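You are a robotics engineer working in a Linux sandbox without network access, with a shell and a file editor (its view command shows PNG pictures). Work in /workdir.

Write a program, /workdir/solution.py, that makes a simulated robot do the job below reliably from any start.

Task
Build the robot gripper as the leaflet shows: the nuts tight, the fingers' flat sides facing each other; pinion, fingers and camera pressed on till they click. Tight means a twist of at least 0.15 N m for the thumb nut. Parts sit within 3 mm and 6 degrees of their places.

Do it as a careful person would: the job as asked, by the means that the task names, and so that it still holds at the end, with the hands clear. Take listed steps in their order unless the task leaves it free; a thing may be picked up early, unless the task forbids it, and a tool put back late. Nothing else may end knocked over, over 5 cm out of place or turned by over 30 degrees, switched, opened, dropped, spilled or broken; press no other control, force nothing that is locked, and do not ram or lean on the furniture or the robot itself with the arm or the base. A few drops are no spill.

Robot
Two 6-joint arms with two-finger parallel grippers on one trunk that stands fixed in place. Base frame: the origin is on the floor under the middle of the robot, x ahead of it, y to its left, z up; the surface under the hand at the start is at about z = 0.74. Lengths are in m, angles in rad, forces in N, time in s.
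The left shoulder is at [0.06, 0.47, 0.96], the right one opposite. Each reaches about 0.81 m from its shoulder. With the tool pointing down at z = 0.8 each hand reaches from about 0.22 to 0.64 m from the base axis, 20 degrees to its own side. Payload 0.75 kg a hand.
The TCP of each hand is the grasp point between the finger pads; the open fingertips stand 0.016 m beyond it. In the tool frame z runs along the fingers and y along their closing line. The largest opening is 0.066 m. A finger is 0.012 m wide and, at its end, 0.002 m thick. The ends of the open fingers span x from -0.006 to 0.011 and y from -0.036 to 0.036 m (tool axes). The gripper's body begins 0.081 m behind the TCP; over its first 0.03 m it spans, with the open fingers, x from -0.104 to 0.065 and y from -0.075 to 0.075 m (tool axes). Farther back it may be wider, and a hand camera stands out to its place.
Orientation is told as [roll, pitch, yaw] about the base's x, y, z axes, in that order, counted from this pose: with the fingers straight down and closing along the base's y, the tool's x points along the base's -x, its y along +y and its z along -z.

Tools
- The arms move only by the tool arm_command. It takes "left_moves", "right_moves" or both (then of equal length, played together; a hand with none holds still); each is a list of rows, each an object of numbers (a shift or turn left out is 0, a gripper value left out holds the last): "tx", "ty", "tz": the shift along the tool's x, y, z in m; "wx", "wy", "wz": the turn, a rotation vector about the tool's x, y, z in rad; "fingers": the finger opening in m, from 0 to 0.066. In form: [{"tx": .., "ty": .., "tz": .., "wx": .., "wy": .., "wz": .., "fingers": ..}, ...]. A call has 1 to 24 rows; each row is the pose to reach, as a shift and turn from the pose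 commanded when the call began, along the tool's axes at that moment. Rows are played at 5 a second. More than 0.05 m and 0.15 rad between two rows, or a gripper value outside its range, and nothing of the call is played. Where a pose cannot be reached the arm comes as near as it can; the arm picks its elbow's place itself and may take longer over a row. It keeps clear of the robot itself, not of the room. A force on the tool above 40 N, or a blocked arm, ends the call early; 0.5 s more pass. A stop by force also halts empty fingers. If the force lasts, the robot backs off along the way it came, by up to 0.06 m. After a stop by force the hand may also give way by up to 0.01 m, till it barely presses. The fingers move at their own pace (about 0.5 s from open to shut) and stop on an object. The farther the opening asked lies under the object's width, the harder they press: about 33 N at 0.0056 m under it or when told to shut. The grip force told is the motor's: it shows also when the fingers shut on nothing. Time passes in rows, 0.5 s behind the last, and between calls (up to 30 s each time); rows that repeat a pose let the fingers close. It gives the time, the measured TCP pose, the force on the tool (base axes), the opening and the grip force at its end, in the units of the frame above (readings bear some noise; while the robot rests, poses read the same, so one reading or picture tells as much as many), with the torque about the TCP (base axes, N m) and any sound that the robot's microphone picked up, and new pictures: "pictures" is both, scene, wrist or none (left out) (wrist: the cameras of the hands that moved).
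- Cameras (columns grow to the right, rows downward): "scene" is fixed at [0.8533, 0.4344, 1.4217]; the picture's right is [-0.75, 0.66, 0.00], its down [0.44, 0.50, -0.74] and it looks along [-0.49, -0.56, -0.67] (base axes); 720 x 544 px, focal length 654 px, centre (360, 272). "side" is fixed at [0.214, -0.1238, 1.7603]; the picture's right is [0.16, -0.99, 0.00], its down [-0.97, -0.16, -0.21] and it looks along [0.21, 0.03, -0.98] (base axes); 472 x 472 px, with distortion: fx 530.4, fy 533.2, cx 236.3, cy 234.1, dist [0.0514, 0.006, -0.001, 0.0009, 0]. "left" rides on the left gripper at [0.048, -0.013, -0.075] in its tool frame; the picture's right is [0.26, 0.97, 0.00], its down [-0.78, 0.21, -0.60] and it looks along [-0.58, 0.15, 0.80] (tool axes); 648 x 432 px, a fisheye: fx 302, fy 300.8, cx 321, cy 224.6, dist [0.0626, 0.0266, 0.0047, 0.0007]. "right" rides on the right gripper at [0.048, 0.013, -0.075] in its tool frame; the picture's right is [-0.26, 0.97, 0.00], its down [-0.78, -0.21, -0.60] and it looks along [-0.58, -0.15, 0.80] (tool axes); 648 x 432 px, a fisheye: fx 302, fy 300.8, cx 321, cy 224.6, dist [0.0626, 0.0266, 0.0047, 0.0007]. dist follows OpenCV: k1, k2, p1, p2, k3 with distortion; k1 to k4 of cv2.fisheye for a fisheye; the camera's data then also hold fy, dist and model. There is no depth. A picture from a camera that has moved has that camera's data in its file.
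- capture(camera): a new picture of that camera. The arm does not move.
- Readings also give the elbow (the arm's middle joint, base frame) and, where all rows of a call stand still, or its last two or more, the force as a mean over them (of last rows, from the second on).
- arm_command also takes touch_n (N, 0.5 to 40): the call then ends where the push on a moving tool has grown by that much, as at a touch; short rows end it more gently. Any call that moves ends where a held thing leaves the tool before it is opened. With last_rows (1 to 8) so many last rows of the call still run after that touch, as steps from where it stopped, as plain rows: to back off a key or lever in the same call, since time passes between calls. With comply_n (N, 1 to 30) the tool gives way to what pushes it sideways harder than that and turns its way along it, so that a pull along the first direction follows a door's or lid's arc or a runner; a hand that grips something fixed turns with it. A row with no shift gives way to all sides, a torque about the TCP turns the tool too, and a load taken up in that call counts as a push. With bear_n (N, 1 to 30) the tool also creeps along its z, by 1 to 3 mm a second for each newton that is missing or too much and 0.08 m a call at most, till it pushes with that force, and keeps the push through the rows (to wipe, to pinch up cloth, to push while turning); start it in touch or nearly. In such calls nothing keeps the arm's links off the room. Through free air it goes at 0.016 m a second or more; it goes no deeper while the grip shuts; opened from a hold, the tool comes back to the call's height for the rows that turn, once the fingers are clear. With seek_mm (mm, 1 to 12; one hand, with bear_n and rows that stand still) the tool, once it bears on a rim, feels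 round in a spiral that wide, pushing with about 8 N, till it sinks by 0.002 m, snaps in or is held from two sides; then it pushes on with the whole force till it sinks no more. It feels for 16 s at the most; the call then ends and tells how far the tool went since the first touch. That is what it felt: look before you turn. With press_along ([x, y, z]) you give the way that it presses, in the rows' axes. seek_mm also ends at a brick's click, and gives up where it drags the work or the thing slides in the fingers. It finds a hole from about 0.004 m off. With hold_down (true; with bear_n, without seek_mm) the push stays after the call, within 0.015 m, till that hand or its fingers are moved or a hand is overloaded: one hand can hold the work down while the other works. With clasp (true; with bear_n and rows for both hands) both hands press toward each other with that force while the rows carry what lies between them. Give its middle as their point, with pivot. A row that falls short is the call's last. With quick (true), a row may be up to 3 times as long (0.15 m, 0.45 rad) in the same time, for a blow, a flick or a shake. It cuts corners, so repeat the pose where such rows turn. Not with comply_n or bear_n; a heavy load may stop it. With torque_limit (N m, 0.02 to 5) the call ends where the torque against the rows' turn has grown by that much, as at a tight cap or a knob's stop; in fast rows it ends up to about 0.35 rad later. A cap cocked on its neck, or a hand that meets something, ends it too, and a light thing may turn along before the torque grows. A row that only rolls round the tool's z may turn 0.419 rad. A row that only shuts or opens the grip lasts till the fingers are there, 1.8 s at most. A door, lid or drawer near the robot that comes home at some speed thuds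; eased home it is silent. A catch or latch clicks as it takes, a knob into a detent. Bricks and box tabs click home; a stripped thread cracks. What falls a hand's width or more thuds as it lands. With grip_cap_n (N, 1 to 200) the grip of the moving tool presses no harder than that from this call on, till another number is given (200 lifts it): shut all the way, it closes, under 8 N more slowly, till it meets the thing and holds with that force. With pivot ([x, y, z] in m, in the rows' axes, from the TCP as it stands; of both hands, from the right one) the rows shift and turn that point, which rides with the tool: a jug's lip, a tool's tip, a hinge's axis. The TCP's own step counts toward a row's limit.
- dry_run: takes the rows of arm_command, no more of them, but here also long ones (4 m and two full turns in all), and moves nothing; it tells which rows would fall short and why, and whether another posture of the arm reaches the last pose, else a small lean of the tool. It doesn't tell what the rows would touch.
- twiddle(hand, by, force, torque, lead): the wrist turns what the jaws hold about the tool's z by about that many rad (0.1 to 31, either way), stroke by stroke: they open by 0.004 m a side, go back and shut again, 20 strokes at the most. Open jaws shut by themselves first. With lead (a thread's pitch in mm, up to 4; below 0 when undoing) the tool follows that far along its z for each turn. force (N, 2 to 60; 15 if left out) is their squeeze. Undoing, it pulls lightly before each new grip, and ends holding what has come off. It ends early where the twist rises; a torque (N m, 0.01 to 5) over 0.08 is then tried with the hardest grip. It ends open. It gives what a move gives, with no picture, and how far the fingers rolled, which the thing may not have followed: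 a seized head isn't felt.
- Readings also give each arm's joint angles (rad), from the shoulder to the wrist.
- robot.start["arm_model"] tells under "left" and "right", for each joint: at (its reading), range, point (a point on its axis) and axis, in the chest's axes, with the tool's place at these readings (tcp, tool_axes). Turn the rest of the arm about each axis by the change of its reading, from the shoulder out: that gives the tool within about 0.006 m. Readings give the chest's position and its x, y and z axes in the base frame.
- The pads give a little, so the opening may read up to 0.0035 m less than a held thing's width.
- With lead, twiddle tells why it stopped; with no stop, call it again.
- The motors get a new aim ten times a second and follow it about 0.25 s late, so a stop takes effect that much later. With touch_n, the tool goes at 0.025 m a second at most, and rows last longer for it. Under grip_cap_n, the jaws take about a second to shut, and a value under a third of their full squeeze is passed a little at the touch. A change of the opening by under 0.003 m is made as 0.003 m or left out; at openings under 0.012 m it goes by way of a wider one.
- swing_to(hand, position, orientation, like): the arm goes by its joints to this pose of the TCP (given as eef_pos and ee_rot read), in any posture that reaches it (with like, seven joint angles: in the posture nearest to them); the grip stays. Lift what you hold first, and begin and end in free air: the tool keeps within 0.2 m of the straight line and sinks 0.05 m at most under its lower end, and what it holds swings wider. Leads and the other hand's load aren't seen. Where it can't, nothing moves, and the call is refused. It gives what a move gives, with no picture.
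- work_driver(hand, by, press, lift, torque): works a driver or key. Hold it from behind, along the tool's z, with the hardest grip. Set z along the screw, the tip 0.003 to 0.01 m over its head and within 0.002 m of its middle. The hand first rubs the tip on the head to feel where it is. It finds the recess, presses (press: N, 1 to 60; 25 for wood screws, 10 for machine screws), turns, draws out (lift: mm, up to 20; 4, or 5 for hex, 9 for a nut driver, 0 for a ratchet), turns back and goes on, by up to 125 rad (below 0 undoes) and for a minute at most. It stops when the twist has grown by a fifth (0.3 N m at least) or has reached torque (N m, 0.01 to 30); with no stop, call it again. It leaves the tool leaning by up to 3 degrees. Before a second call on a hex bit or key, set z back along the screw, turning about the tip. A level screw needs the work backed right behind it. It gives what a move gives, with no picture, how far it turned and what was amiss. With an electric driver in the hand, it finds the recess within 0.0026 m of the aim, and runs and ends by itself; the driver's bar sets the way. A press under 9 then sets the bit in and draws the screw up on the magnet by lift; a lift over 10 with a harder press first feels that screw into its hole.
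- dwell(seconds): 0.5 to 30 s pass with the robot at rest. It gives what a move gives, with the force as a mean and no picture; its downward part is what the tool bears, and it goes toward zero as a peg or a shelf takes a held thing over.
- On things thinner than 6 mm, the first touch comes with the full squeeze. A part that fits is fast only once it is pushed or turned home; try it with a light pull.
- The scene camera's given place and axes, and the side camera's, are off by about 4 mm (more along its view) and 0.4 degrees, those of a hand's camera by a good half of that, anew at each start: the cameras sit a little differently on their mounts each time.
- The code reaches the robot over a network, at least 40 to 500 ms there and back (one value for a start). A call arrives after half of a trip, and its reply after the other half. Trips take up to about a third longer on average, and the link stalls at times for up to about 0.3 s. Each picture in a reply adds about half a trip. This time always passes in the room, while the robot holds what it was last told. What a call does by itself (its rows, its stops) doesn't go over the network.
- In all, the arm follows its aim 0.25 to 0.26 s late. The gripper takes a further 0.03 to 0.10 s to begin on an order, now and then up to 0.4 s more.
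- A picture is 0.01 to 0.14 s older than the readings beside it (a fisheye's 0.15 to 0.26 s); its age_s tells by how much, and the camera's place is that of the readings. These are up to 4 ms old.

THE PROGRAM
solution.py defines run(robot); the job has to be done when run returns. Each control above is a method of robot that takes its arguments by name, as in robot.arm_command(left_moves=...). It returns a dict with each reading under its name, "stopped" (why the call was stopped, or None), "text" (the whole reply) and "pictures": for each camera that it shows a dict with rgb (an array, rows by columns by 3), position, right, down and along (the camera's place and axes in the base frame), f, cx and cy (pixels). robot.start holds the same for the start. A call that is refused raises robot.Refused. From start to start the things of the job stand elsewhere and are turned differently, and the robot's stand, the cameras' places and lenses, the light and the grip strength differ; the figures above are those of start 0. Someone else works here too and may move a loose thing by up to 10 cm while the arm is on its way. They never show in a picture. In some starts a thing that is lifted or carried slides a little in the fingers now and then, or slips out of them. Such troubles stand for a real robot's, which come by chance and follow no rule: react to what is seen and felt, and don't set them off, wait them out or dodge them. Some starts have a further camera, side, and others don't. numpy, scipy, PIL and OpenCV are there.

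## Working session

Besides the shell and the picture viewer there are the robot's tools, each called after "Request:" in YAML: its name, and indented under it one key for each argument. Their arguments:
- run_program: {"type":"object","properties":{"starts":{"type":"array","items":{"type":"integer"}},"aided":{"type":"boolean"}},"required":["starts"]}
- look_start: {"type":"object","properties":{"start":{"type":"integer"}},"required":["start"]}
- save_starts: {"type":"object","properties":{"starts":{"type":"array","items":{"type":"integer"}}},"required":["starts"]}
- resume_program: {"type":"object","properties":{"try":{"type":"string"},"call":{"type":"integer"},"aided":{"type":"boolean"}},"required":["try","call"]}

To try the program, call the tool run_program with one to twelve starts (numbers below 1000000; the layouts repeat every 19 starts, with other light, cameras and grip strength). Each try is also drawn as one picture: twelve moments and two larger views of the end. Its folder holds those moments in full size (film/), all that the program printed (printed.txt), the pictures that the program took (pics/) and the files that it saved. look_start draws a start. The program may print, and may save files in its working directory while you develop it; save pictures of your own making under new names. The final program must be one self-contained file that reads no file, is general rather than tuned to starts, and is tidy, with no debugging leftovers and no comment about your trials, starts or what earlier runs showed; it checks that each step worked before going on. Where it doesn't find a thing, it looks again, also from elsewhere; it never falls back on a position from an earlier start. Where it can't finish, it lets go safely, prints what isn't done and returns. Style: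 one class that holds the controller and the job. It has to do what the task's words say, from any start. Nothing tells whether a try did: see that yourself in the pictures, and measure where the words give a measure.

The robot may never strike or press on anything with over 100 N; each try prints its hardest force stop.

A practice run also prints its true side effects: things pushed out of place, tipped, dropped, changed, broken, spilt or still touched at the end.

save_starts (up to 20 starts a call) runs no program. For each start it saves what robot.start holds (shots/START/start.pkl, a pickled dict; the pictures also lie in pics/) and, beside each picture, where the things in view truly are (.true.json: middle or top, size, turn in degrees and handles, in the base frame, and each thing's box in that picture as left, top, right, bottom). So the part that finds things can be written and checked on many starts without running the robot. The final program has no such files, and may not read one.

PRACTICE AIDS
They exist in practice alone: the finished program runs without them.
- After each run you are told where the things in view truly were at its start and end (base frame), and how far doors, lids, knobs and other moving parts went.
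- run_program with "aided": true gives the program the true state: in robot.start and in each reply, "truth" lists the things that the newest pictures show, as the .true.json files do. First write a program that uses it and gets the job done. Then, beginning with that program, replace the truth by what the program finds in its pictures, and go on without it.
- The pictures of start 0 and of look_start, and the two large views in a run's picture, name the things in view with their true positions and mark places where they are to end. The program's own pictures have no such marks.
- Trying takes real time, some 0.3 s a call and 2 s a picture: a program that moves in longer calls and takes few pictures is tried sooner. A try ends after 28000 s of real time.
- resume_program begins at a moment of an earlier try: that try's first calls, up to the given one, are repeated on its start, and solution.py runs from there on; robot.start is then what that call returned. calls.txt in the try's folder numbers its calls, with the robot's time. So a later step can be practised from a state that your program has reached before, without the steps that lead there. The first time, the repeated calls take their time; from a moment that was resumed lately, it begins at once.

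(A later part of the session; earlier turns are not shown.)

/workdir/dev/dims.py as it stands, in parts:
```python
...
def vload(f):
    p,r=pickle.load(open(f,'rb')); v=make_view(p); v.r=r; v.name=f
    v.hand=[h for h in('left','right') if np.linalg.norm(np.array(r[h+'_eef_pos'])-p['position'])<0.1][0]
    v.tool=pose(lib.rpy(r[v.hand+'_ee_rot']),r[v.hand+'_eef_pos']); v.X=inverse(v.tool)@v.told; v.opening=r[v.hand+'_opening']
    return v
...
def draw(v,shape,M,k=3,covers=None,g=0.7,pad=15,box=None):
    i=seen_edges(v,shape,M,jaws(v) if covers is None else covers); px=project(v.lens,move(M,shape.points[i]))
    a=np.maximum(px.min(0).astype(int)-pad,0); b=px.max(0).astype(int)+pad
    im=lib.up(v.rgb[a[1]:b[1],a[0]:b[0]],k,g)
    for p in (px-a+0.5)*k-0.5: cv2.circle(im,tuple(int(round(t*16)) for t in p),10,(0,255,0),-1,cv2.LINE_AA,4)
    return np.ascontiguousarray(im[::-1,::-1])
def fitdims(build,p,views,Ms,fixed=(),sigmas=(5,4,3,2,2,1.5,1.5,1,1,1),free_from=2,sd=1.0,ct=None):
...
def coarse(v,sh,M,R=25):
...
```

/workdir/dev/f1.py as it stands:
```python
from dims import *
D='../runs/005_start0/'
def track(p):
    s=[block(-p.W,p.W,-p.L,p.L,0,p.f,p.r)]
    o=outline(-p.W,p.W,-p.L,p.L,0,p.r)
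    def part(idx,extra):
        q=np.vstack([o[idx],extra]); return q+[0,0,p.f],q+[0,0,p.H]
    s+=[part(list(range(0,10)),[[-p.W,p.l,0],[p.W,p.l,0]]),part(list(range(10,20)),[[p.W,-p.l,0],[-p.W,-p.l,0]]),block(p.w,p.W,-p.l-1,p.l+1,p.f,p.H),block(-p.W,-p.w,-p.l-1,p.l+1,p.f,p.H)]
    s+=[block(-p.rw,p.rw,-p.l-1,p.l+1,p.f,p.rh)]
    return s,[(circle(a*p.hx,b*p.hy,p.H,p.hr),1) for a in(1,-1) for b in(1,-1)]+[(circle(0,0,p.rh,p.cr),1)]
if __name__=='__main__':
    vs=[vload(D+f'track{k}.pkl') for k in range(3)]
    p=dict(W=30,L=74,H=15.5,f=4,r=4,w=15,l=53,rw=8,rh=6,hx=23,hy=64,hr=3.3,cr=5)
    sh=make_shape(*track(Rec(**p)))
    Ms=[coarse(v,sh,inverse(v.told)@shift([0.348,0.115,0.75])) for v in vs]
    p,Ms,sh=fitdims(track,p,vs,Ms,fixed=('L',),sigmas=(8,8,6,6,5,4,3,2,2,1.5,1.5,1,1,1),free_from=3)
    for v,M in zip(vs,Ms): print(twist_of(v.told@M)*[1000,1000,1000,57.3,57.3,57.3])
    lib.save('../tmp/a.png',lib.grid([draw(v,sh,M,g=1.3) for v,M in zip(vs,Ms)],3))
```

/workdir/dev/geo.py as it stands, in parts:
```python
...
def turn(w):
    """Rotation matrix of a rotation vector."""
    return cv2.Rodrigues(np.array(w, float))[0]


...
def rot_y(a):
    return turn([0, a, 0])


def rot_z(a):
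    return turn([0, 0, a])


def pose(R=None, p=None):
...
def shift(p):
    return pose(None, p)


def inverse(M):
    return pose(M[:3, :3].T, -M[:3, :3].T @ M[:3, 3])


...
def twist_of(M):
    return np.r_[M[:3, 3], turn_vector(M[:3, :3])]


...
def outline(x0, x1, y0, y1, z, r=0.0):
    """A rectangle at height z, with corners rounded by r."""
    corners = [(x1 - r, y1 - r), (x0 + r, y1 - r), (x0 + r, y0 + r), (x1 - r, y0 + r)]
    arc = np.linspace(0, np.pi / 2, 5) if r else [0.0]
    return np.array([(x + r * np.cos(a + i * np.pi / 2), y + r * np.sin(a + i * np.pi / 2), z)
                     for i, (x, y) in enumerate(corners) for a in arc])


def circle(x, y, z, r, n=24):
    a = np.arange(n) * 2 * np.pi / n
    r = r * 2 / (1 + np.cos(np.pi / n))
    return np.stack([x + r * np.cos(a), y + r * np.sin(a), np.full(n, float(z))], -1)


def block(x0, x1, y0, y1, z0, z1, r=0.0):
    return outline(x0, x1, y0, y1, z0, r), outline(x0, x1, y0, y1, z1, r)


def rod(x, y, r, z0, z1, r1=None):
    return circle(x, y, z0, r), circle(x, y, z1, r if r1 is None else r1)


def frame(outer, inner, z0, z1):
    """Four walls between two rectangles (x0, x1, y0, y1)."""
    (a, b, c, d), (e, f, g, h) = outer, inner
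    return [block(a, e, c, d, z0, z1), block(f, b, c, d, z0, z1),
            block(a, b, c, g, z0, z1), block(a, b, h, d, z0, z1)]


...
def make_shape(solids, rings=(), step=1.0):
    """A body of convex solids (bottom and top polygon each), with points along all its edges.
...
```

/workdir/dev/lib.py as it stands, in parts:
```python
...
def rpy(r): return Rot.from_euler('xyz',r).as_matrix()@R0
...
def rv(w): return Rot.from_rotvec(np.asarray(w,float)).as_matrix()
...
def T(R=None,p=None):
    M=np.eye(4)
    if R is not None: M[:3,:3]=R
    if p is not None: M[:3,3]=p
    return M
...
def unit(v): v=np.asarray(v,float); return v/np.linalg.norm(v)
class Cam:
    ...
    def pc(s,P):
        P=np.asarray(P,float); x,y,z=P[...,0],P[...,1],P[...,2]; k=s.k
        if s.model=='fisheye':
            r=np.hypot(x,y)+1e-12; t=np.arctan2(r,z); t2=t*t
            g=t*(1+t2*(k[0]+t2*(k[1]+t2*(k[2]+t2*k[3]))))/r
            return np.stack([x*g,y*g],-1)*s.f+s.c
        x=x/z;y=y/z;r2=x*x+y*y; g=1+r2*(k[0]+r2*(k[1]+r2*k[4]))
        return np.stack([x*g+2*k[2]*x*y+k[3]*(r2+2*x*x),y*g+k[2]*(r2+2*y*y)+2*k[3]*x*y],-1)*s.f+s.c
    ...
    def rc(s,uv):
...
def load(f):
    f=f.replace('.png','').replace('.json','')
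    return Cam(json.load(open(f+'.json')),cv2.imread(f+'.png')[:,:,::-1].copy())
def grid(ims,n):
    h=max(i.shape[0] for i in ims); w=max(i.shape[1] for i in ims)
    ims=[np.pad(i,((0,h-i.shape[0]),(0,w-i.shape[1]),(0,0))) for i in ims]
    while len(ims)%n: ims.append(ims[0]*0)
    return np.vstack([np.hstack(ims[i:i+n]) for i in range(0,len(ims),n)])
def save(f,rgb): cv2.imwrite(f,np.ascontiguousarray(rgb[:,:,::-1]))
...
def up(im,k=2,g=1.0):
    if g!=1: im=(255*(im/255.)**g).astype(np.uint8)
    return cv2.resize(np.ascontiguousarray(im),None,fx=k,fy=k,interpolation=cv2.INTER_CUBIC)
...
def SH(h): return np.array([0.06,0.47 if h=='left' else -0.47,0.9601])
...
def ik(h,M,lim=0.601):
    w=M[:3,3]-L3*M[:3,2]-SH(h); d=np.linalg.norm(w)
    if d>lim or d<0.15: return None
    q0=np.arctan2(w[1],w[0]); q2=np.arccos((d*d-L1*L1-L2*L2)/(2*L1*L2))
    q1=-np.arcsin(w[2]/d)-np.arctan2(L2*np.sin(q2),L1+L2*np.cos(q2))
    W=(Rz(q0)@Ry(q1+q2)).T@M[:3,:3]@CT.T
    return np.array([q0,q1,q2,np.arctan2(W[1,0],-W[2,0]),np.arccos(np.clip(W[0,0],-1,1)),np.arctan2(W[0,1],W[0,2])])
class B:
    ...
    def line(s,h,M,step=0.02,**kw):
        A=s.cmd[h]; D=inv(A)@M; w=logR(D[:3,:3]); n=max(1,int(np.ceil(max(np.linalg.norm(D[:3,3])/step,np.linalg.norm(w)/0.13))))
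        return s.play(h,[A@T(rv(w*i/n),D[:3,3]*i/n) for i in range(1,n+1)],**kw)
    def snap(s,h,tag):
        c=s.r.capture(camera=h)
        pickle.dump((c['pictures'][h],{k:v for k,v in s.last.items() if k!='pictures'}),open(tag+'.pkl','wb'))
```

View /workdir/tmp/a.png

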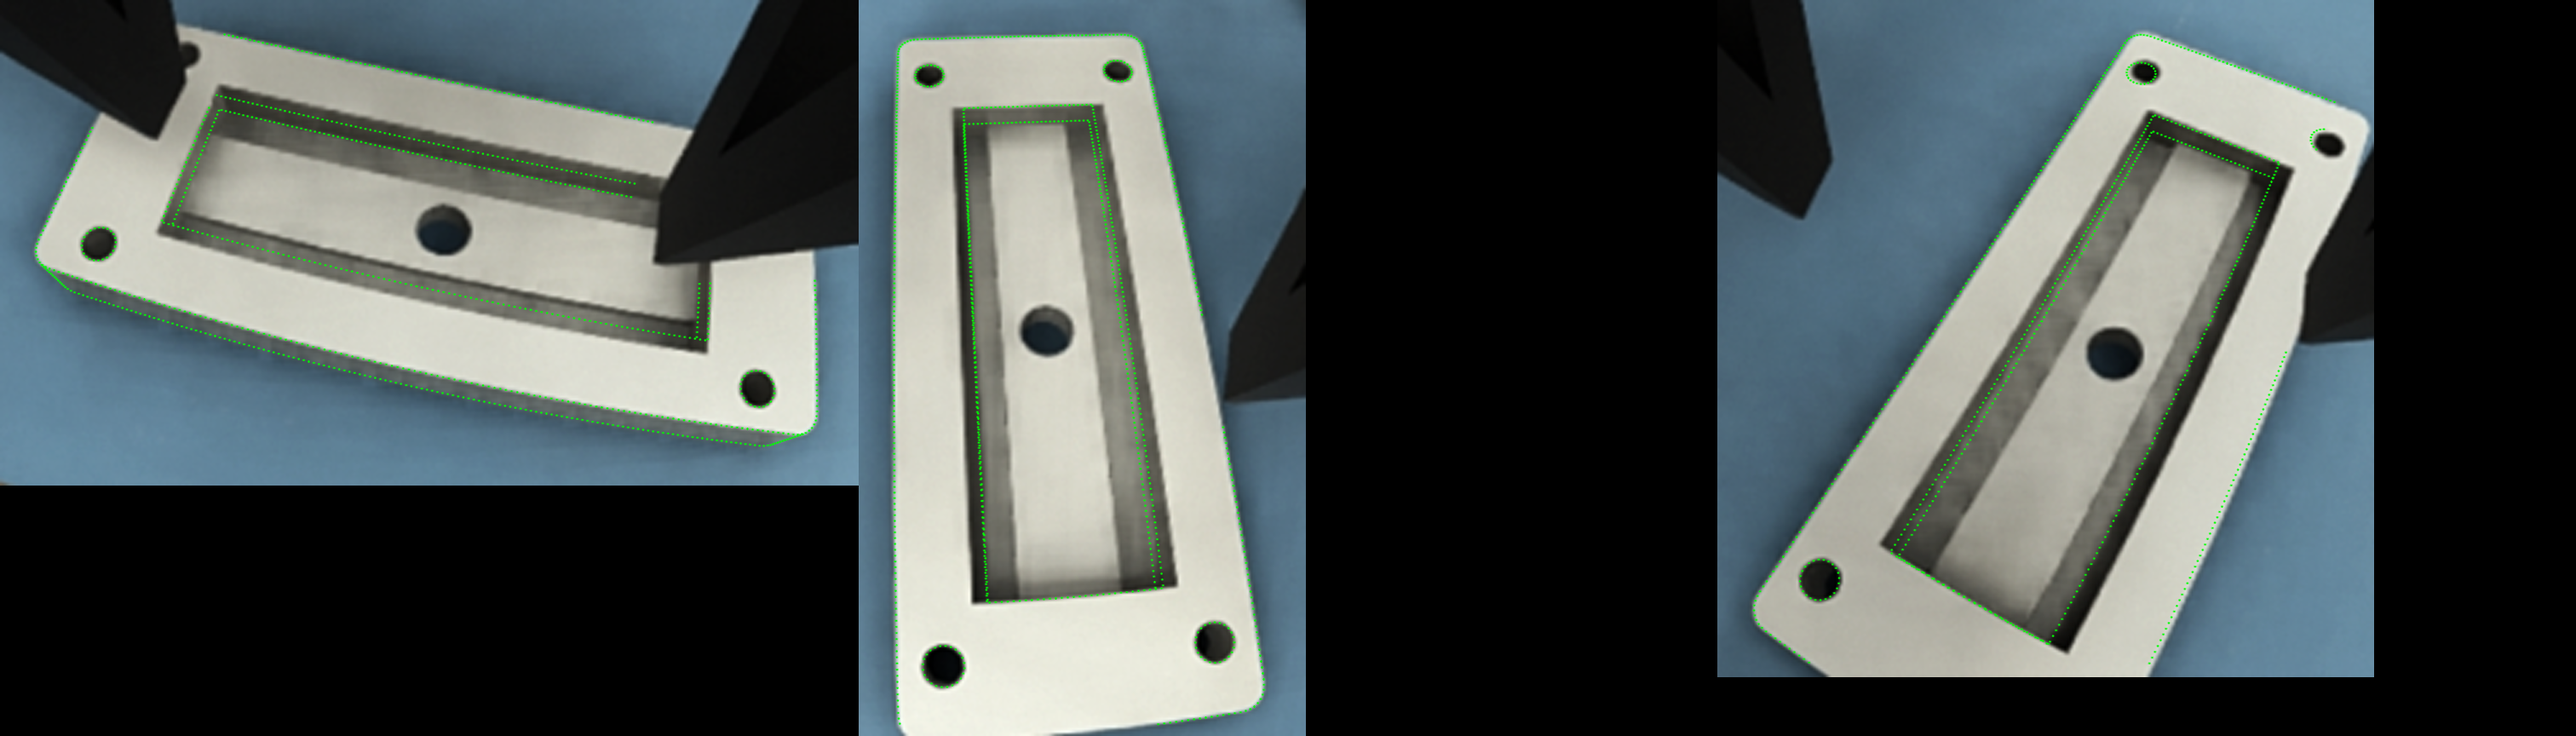

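```bash
cd /workdir/dev; cat >> dims.py <<'EOF'
def show(ims,n,f='../tmp/a.png',W=1600):
    g=lib.grid(ims,n)
    if g.shape[1]>W: g=cv2.resize(g,None,fx=W/g.shape[1],fy=W/g.shape[1],interpolation=cv2.INTER_AREA)
    lib.save(f,g)
def pr(M): return twist_of(M)*[1000,1000,1000,57.3,57.3,57.3]
EOF
sed -i 's/w=15,l=53,rw=8,rh=6,hx=23,hy=64,hr=3.3/w=16.7,l=52,rw=8,rh=7,hx=22.5,hy=62,hr=3.4/; s/f=4,r=4/f=5,r=4/; s/free_from=3/free_from=8/' f1.py; python3 f1.py
cat > f2.py <<'EOF'
from dims import *
D='../runs/005_start0/'
def base(p):
    s=[block(-p.W,p.W,-p.L,p.L,0,p.t,p.r),block(-p.tx,-p.W+1,-p.tw,p.tw,0,p.t)]
    s+=frame((-p.po,p.po,p.py-p.pl,p.py+p.pl),(-p.pi,p.pi,p.py-p.pm,p.py+p.pm),p.t,p.ph)
    s+=frame((p.cx-p.co,p.cx+p.co,-p.cl,p.cl),(p.cx-p.ci,p.cx+p.ci,-p.cm,p.cm),p.t,p.ch)
    for a in(1,-1):
        for b in(1,-1):
            x,y=a*p.hx,b*p.hy
            s+=[rod(x,y,p.pr,p.t,p.H),rod(x,y,p.sr,p.H,p.S-p.sc),rod(x,y,p.sr,p.S-p.sc,p.S,p.st)]
            s+=[block(*sorted([a*p.bx0,a*p.bx]),*sorted([b*p.by,b*p.by2]),0,p.bh),block(*sorted([a*p.bx,a*p.bx2]),*sorted([b*p.by0,b*p.by2]),0,p.bh)]
    return s,[]
if __name__=='__main__':
    vs=[vload(D+f'base{k}.pkl') for k in range(4)]
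    p=dict(W=30,L=70,t=5,r=4,tx=61,tw=15.5,po=15.5,pi=12.5,py=-11.5,pl=26,pm=23,ph=15,cx=-48,co=7.5,ci=4.3,cl=10,cm=6.5,ch=17,hx=22.5,hy=62,pr=5.5,H=42,sr=3,S=68,sc=1,st=2,bx0=17,bx=30.5,bx2=37,by=70.5,by2=77,by0=57,bh=7)
    sh=make_shape(*base(Rec(**p)))
    Ms=[coarse(v,sh,inverse(v.told)@pose(turn(np.radians([-1.8,3.3,0])),[0.4669,-0.1056,0.808])@shift([0,0,-0.068]),R=10) for v in vs]
    p,Ms,sh=fitdims(base,p,vs,Ms,fixed=('hy','sc'),sigmas=(8,8,6,6,5,4,4,4,3,3,2,2,1.5,1.5,1,1,1),free_from=3,sd=2)
    for v,M in zip(vs,Ms): print(pr(v.told@M))
    show([draw(v,sh,M,g=0.7) for v,M in zip(vs,Ms)],2,W=2000)
EOF
python3 f2.py
```

```text
rms [0.14 0.19 0.16]
W=29.99(0.04), H=14.76(0.32), f=3.57(0.30), r=4.18(0.22), w=17.31(0.02), l=51.91(0.05), rw=9.04(0.02), rh=7.63(0.31), hx=22.47(0.06), hy=61.99(0.07), hr=3.37(0.04), cr=5.34(0.06)
[346.48 122.34 751.04   1.84   0.47   2.42]
[348.92 120.08 751.86   1.63   0.11   2.32]
[347.98 124.49 751.51   1.96   0.99   2.28]
rms [0.3  0.32 0.28 0.26]
W=29.99(0.03), L=73.96(0.06), t=5.46(0.09), r=3.47(0.38), tx=61.78(0.05), tw=15.87(0.04), po=15.31(0.03), pi=12.44(0.03), py=-11.03(0.03), pl=25.82(0.04), pm=22.87(0.04), ph=17.36(0.10), cx=-48.86(0.04), co=8.10(0.04), ci=4.22(0.06), cl=10.17(0.04), cm=6.23(0.07), ch=19.40(0.13), hx=22.53(0.03), pr=5.93(0.02), H=41.48(0.12), sr=2.87(0.03), S=67.87(0.14), st=1.98(0.04), bx0=17.02(0.21), bx=30.41(0.05), bx2=38.29(0.05), by=74.41(0.09), by2=74.53(0.08), by0=56.38(0.06), bh=7.42(0.11)
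[ 460.74 -105.49  748.53   -0.6     0.98    0.87]
[ 462.34 -106.99  748.73   -0.75    0.97    0.87]
[ 460.71 -103.35  748.46   -0.46    0.98    0.9 ]
[ 463.94 -108.22  747.02   -1.32    0.47    0.33]
```

View /workdir/tmp/a.png

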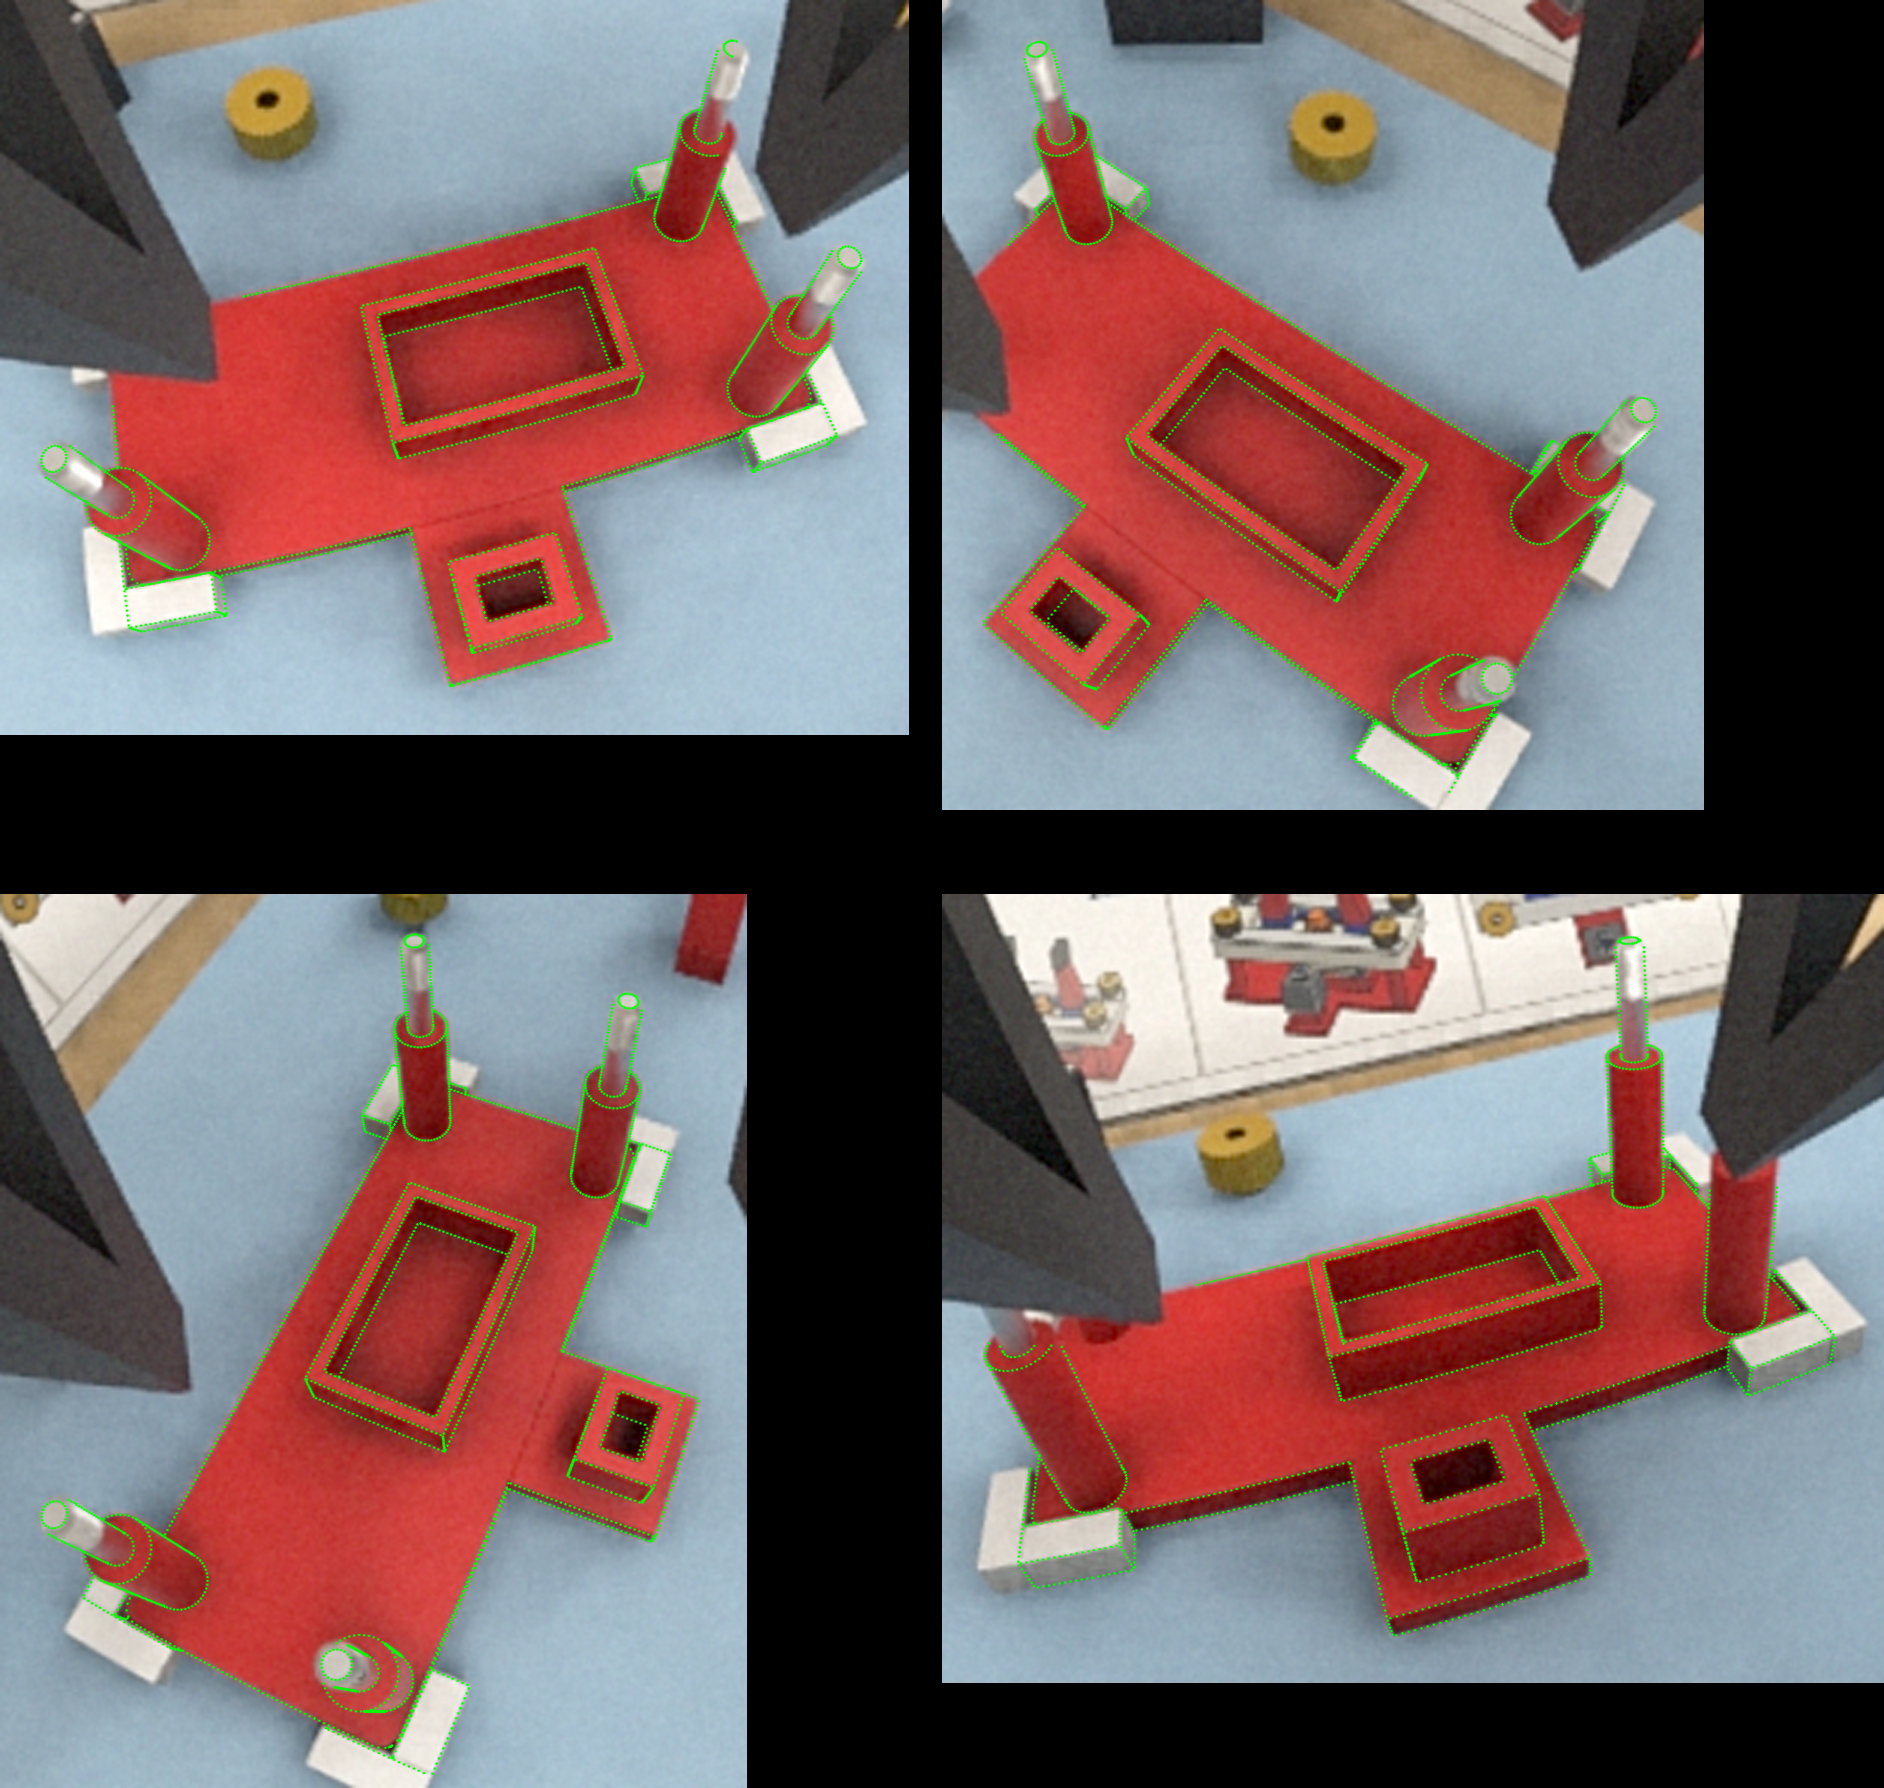

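```bash
cd /workdir/dev
cat > f3.py <<'EOF'
from dims import *
import sys
D5='../runs/005_start0/';D7='../runs/007_start0/'
def servo(p): return [block(-p.W,p.W,-p.L,p.L,0,p.H,p.r),rod(0,p.y,p.cr,p.H,p.ch),rod(0,p.y,p.sr,p.ch,p.S)],[(circle(a*p.sx,b*p.sy,p.H+.3,p.scr,12),1) for a in(1,-1) for b in(1,-1)]
def keeper(p): return [block(-p.W,p.W,-p.L,p.L,0,p.H,p.r)],[(circle(p.hx,b*p.hy,p.H,p.hr),1) for b in(1,-1)]
def pinion(p): return [rod(0,0,p.R,0,p.h),rod(0,0,p.r,p.h,p.H)],[]
def nut(p): return [rod(0,0,p.R,0,p.H)],[(circle(0,0,p.H,p.r),1)]
def pad(p): return [block(-p.W,p.W,-p.L,p.L,0,p.H,p.r)],[]
def cam(p): return [block(-p.W,p.W,-p.L,p.L,p.f,p.H,p.r),block(-4,4,-6,6,0,p.f),rod(0,0,p.lr,p.H,p.S)],[(circle(0,0,p.S,p.gr),1)]
def finger(p): return [block(-p.W,p.W,-9,9,0,p.h0),(outline(-p.W,p.W,-9,9,p.h0),outline(-p.W1,p.W1,-9,p.y1,p.h1)),block(-p.tw,p.tw,p.t0,p.t1,p.h1,65)],[]
def rack(p): return [block(p.x0,p.x1,0,p.L,0,p.h),block(p.bx0,p.x0,p.b0,p.bl,p.bz,p.h),block(p.ux0,p.ux1,p.b0,p.bl,p.h,p.uh),block(p.px-p.pw,p.px+p.pw,p.py-p.pl,p.py+p.pl,p.uh,p.ph)],[]
def go(name,build,p,files,M0,fixed,R=25,**kw):
    print('==',name)
    vs=[vload(f+'.pkl') for f in files]; sh=make_shape(*build(Rec(**p)))
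    Ms=[coarse(v,sh,inverse(v.told)@M0,R) for v in vs]
    p,Ms,sh=fitdims(build,p,vs,Ms,fixed=fixed,sigmas=(6,6,5,5,4,4,4,3,3,2,2,1.5,1.5,1,1,1),free_from=3,sd=2,**kw)
    for v,M in zip(vs,Ms): print(pr(v.told@M))
    return [cv2.resize(i,None,fx=330/max(i.shape),fy=330/max(i.shape),interpolation=cv2.INTER_AREA) for i in [draw(v,sh,M,k=5,g=0.6,pad=6) for v,M in zip(vs,Ms)]]
def at(x,y,z,a): return pose(rot_z(np.radians(a)),[x,y,z])
if __name__=='__main__':
  ims=[]
  ims+=go('servo',servo,dict(W=12,L=22.5,H=36,r=1,y=11,cr=4,ch=45,sr=3,S=51.5,sx=9,sy=19.5,scr=1.5),[D5+f'servo{k}' for k in range(3)]+[D5+'base1',D5+'base2'],at(.559,-.009,.75,127+90),('L','r','sx'))
  ims+=go('keeper',keeper,dict(W=7.5,L=74,H=4,r=3,hx=0,hy=62,hr=3.4),[D5+f'keeper{k}' for k in range(3)],at(.506,.115,.762,0),('hy',))
  ims+=go('pinion',pinion,dict(R=8.5,h=7,r=5.5,H=16),[D5+f'pinion{k}' for k in range(3)],at(.386,.238,.75,0),('H','R'))
  ims+=go('nut',nut,dict(R=11,H=16,r=3),[D7+f'nut{k}' for k in (0,4)],at(.526,-.242,.75,0),('R',))
  ims+=go('cam',cam,dict(W=11,L=13,H=36,f=12,r=1.5,lr=7,S=43,gr=4.5),[D5+f'cam{k}' for k in range(3)],at(.476,.259,.75,28+90),('L','S'))
  ims+=go('finger',finger,dict(W=8,h0=10,W1=8,y1=-1,h1=52,tw=5.5,t0=-7.5,t1=-2.5),[D5+f'finger{k}' for k in range(4)]+[D5+'base3'],at(.433,-.255,.75,0),('W',))
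  ims+=go('rack',rack,dict(x0=8,x1=16,L=62,h=10,bx0=-8,b0=0,bl=18,bz=4,ux0=-8,ux1=7,uh=18,px=0,pw=4,py=9,pl=4,ph=29),[D7+f'rack{k}' for k in range(5)],at(.328,-.158,.747,14)@pose(rot_y(-0.19))@shift([-0.004,-0.031,0]),('L',),R=35)
  show(ims,6,W=2000)
EOF
python3 f3.py
```

```text
== servo
rms [0.29 0.29 0.38 0.3  0.24]
W=11.88(0.04), H=33.76(0.17), y=11.12(0.11), cr=4.03(0.06), ch=44.69(0.23), sr=2.89(0.07), S=50.16(0.23), sy=19.44(0.11), scr=1.45(0.07)
[ 556.3    -6.56  744.25   -2.38    1.66 -141.45]
[ 558.18   -7.37  745.98   -2.11    1.43 -141.39]
[ 557.21   -4.57  744.43   -3.13    1.75 -141.57]
[ 558.45  -13.68  745.3    -0.98    0.05 -142.3 ]
[ 556.71  -10.87  745.13   -0.83   -0.74 -142.69]
== keeper
rms [0.1  0.14 0.29]
W=7.57(0.05), L=74.20(0.32), H=4.34(0.50), r=3.35(0.68), hx=-0.03(0.11), hr=3.32(0.08)
[505.37 123.29 758.66   2.04  -3.34   2.6 ]
[505.33 118.52 761.92   1.99  -2.71   2.56]
[521.67 113.35 761.87  -0.71 -17.53   2.33]
== pinion
rms [0.4  0.39 0.41]
h=3.12(0.50), r=4.83(0.05)
[374.18 241.86 775.84   2.32  -6.08  -2.86]
[382.72 231.45 776.16   8.7   -0.42  -0.18]
[382.36 252.93 776.52  -4.48  -0.38   0.02]
== nut
rms [0.35 0.27]
H=16.07(0.27), r=3.07(0.08)
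[ 525.4  -246.31  744.2    -0.47   -2.35   -3.07]
[ 527.87 -250.08  746.45   -1.68    1.86   -2.92]
== cam
rms [0.3  0.3  0.29]
W=10.85(0.06), H=34.72(0.20), f=13.79(0.69), r=1.53(0.20), lr=7.06(0.04), gr=4.72(0.09)
[471.72 263.06 747.99   3.89   0.38 120.83]
[473.71 260.92 748.31   1.22   1.92 120.49]
[472.42 266.71 747.59   4.26  -2.72 120.65]
== finger
rms [0.33 0.31 0.3  0.37 0.26]
h0=11.11(0.70), W1=8.06(0.07), y1=-0.29(0.13), h1=48.05(0.20), tw=5.43(0.06), t0=-7.10(0.12), t1=-2.26(0.12)
[ 430.23 -259.4   747.15   -0.44    0.82   -0.28]
[ 432.68 -259.97  746.01   -0.71    1.11   -0.38]
[ 430.42 -256.78  747.57   -0.02    0.63    2.44]
[ 432.24 -255.61  745.26    0.03    0.61    1.89]
[ 437.09 -266.37  747.66    1.69    2.14    1.5 ]
== rack
rms [0.33 0.4  0.22 0.26 0.3 ]
x0=8.90(0.70), x1=16.45(0.70), h=9.66(0.15), bx0=-8.59(0.70), b0=-0.05(0.10), bl=19.73(0.09), bz=3.71(0.26), ux0=-8.62(0.70), ux1=7.31(0.70), uh=17.72(0.25), px=-0.43(0.70), pw=3.79(0.05), py=9.69(0.12), pl=4.80(0.05), ph=28.57(0.30)
[ 334.04 -194.66  746.52    0.81  -11.51   14.8 ]
[ 337.49 -195.18  746.41    0.6   -10.69   14.77]
[ 339.25 -192.9   747.67   -0.11  -10.15   15.14]
[ 335.37 -191.57  745.66    1.1   -11.14   14.85]
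[ 340.23 -196.56  746.7    -0.07  -11.15   14.22]
```

View /workdir/tmp/a.png

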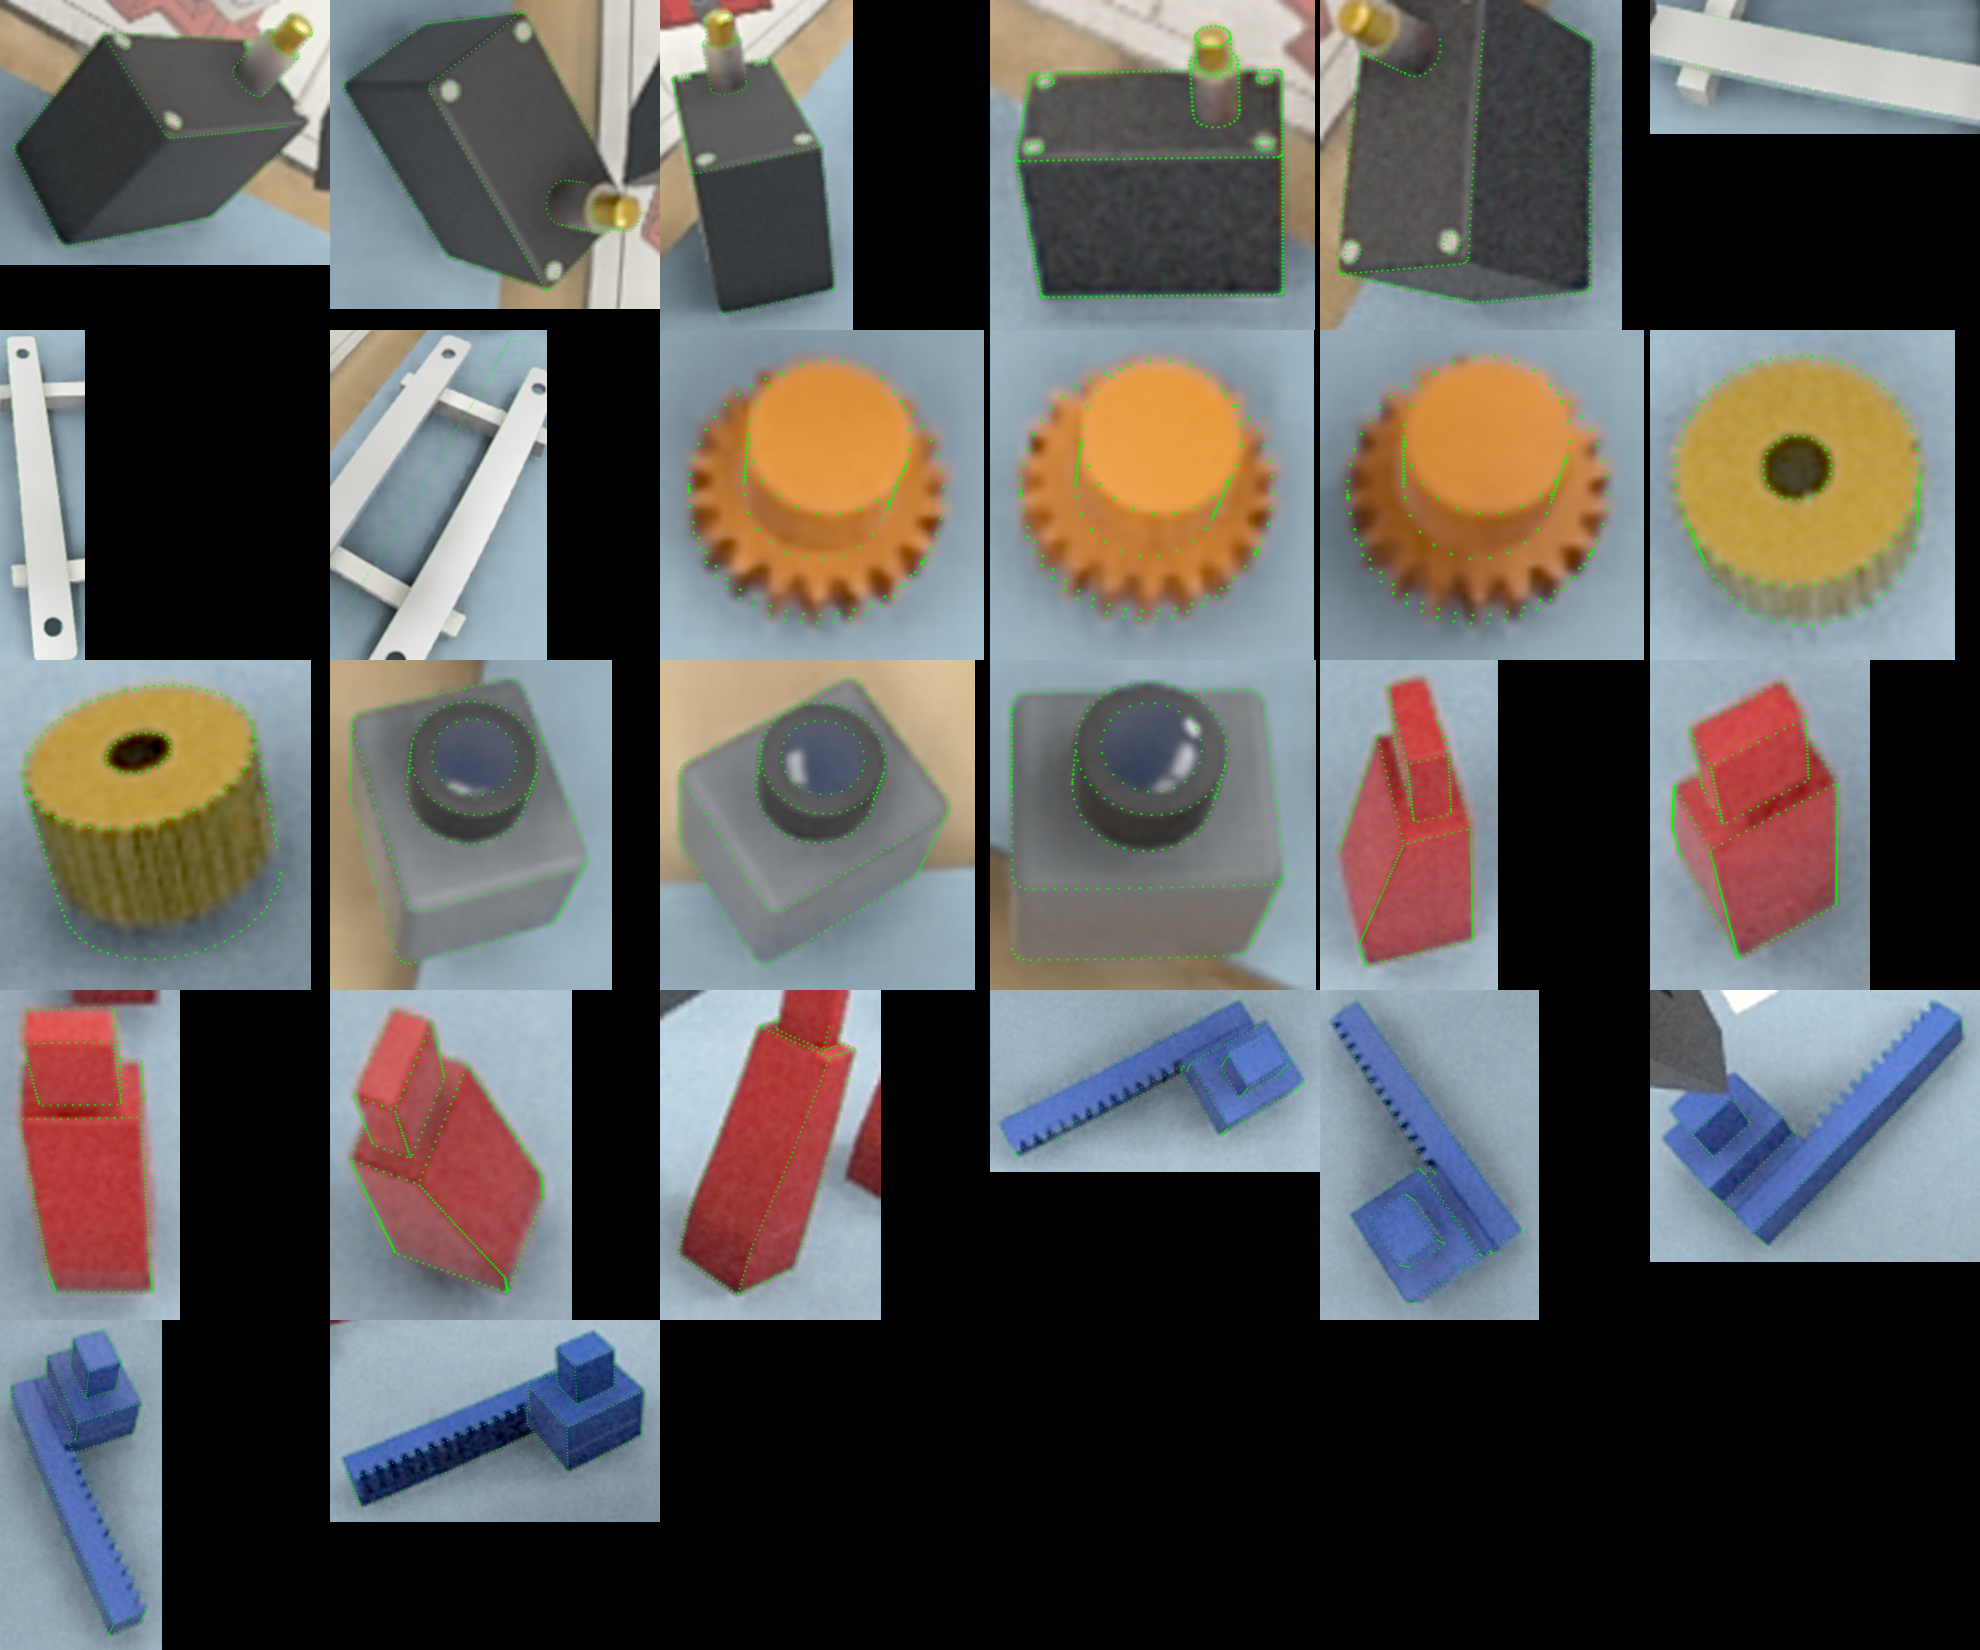

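```bash
cd /workdir/dev; cat > lf.py <<'EOF'
from dims import *
import glob
fs=sorted(glob.glob('../runs/004_start0/pics/*t.png'))[2:]
c=lib.load(fs[10])
def px(X,Y): return [647-((X-1500+.5)/1.25-.5+130),431-((Y-378+.5)/1.25-.5+130)]
r=c.rc([px(1593,618),px(1801,571),px(1819,658),px(1583,693)]); r=r[:,:2]/r[:,2:]
K=8
dst=np.array([[-62,-22.5],[62,-22.5],[62,22.5],[-62,22.5]])*K+[80*K,40*K]
H=cv2.getPerspectiveTransform(dst.astype('f4'),r.astype('f4'))
g=np.stack(np.meshgrid(np.arange(160*K),np.arange(100*K)),-1).astype(float)
q=np.concatenate([g,np.ones(g.shape[:2]+(1,))],-1)@H.T; q/=q[...,2:]
im=cv2.remap(c.rgb,c.pc(q).astype('f4'),None,cv2.INTER_CUBIC); im=lib.up(im,1,0.7)
for x in range(-70,80,10): cv2.line(im,((80+x)*K,38*K),((80+x)*K,39*K),(0,255,0),1); cv2.putText(im,str(x),((80+x)*K-10,8*K),0,0.5,(0,160,0))
c=lib.load(fs[1]); im2=lib.up(c.rgb[::-1,::-1][190:340,250:440],4,0.7)
c=lib.load(fs[7]); 
show([im[:700],im2],2,W=2000)
EOF
python3 lf.py; cd ..; cat > solution.py <<'EOF'
import sys; sys.path.insert(0,'/workdir/dev')
from lib import *
def run(robot):
    a=B(robot)
    th={(t['name'],tuple(t['centre'])):t for t in robot.start['truth']}.values() if isinstance(robot.start['truth'],list) else None
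    a.go('left',[0.33,0.35,1.0],rpy([0,0,0])); a.go('right',[0.33,-0.35,1.0],rpy([0,0,0]))
    for t in th:
        if t['tilt'] in (0,11): continue
        P=np.array(t['centre']); h='left' if P[1]>0 else 'right'; sg=1 if h=='left' else -1
        out=unit((P-SH(h))*[1,1,0]); 
        for k,yaw in enumerate((0,1.3,-1.3,2.4,-2.4)):
            for tilt in (0,0.2,0.4,0.6):
                R=rv(np.cross(out,[0,0,1])*tilt)@rpy([0,0,np.arctan2(out[1],out[0])+yaw])
                p=P-unit(R@[-0.40,0,0.92])*0.14-R@[0.048,-0.013*sg,-0.075]
                if ik(h,T(R,p+[0,0,0.09])) is not None and ik(h,T(R,p)) is not None: break
            else: continue
            if (p+R@[-0.104,0,-0.08])[0]>0.66: continue
            a.go(h,p+[0,0,0.09],R); a.line(h,T(R,p)); a.snap(h,f"{t['name'].split()[-1]}{t['tilt']}_{k}"); a.line(h,T(R,p+[0,0,0.09]))
        a.go(h,[0.33,0.35*sg,1.0],rpy([0,0,0]))
EOF
```

```text
(no output)
```

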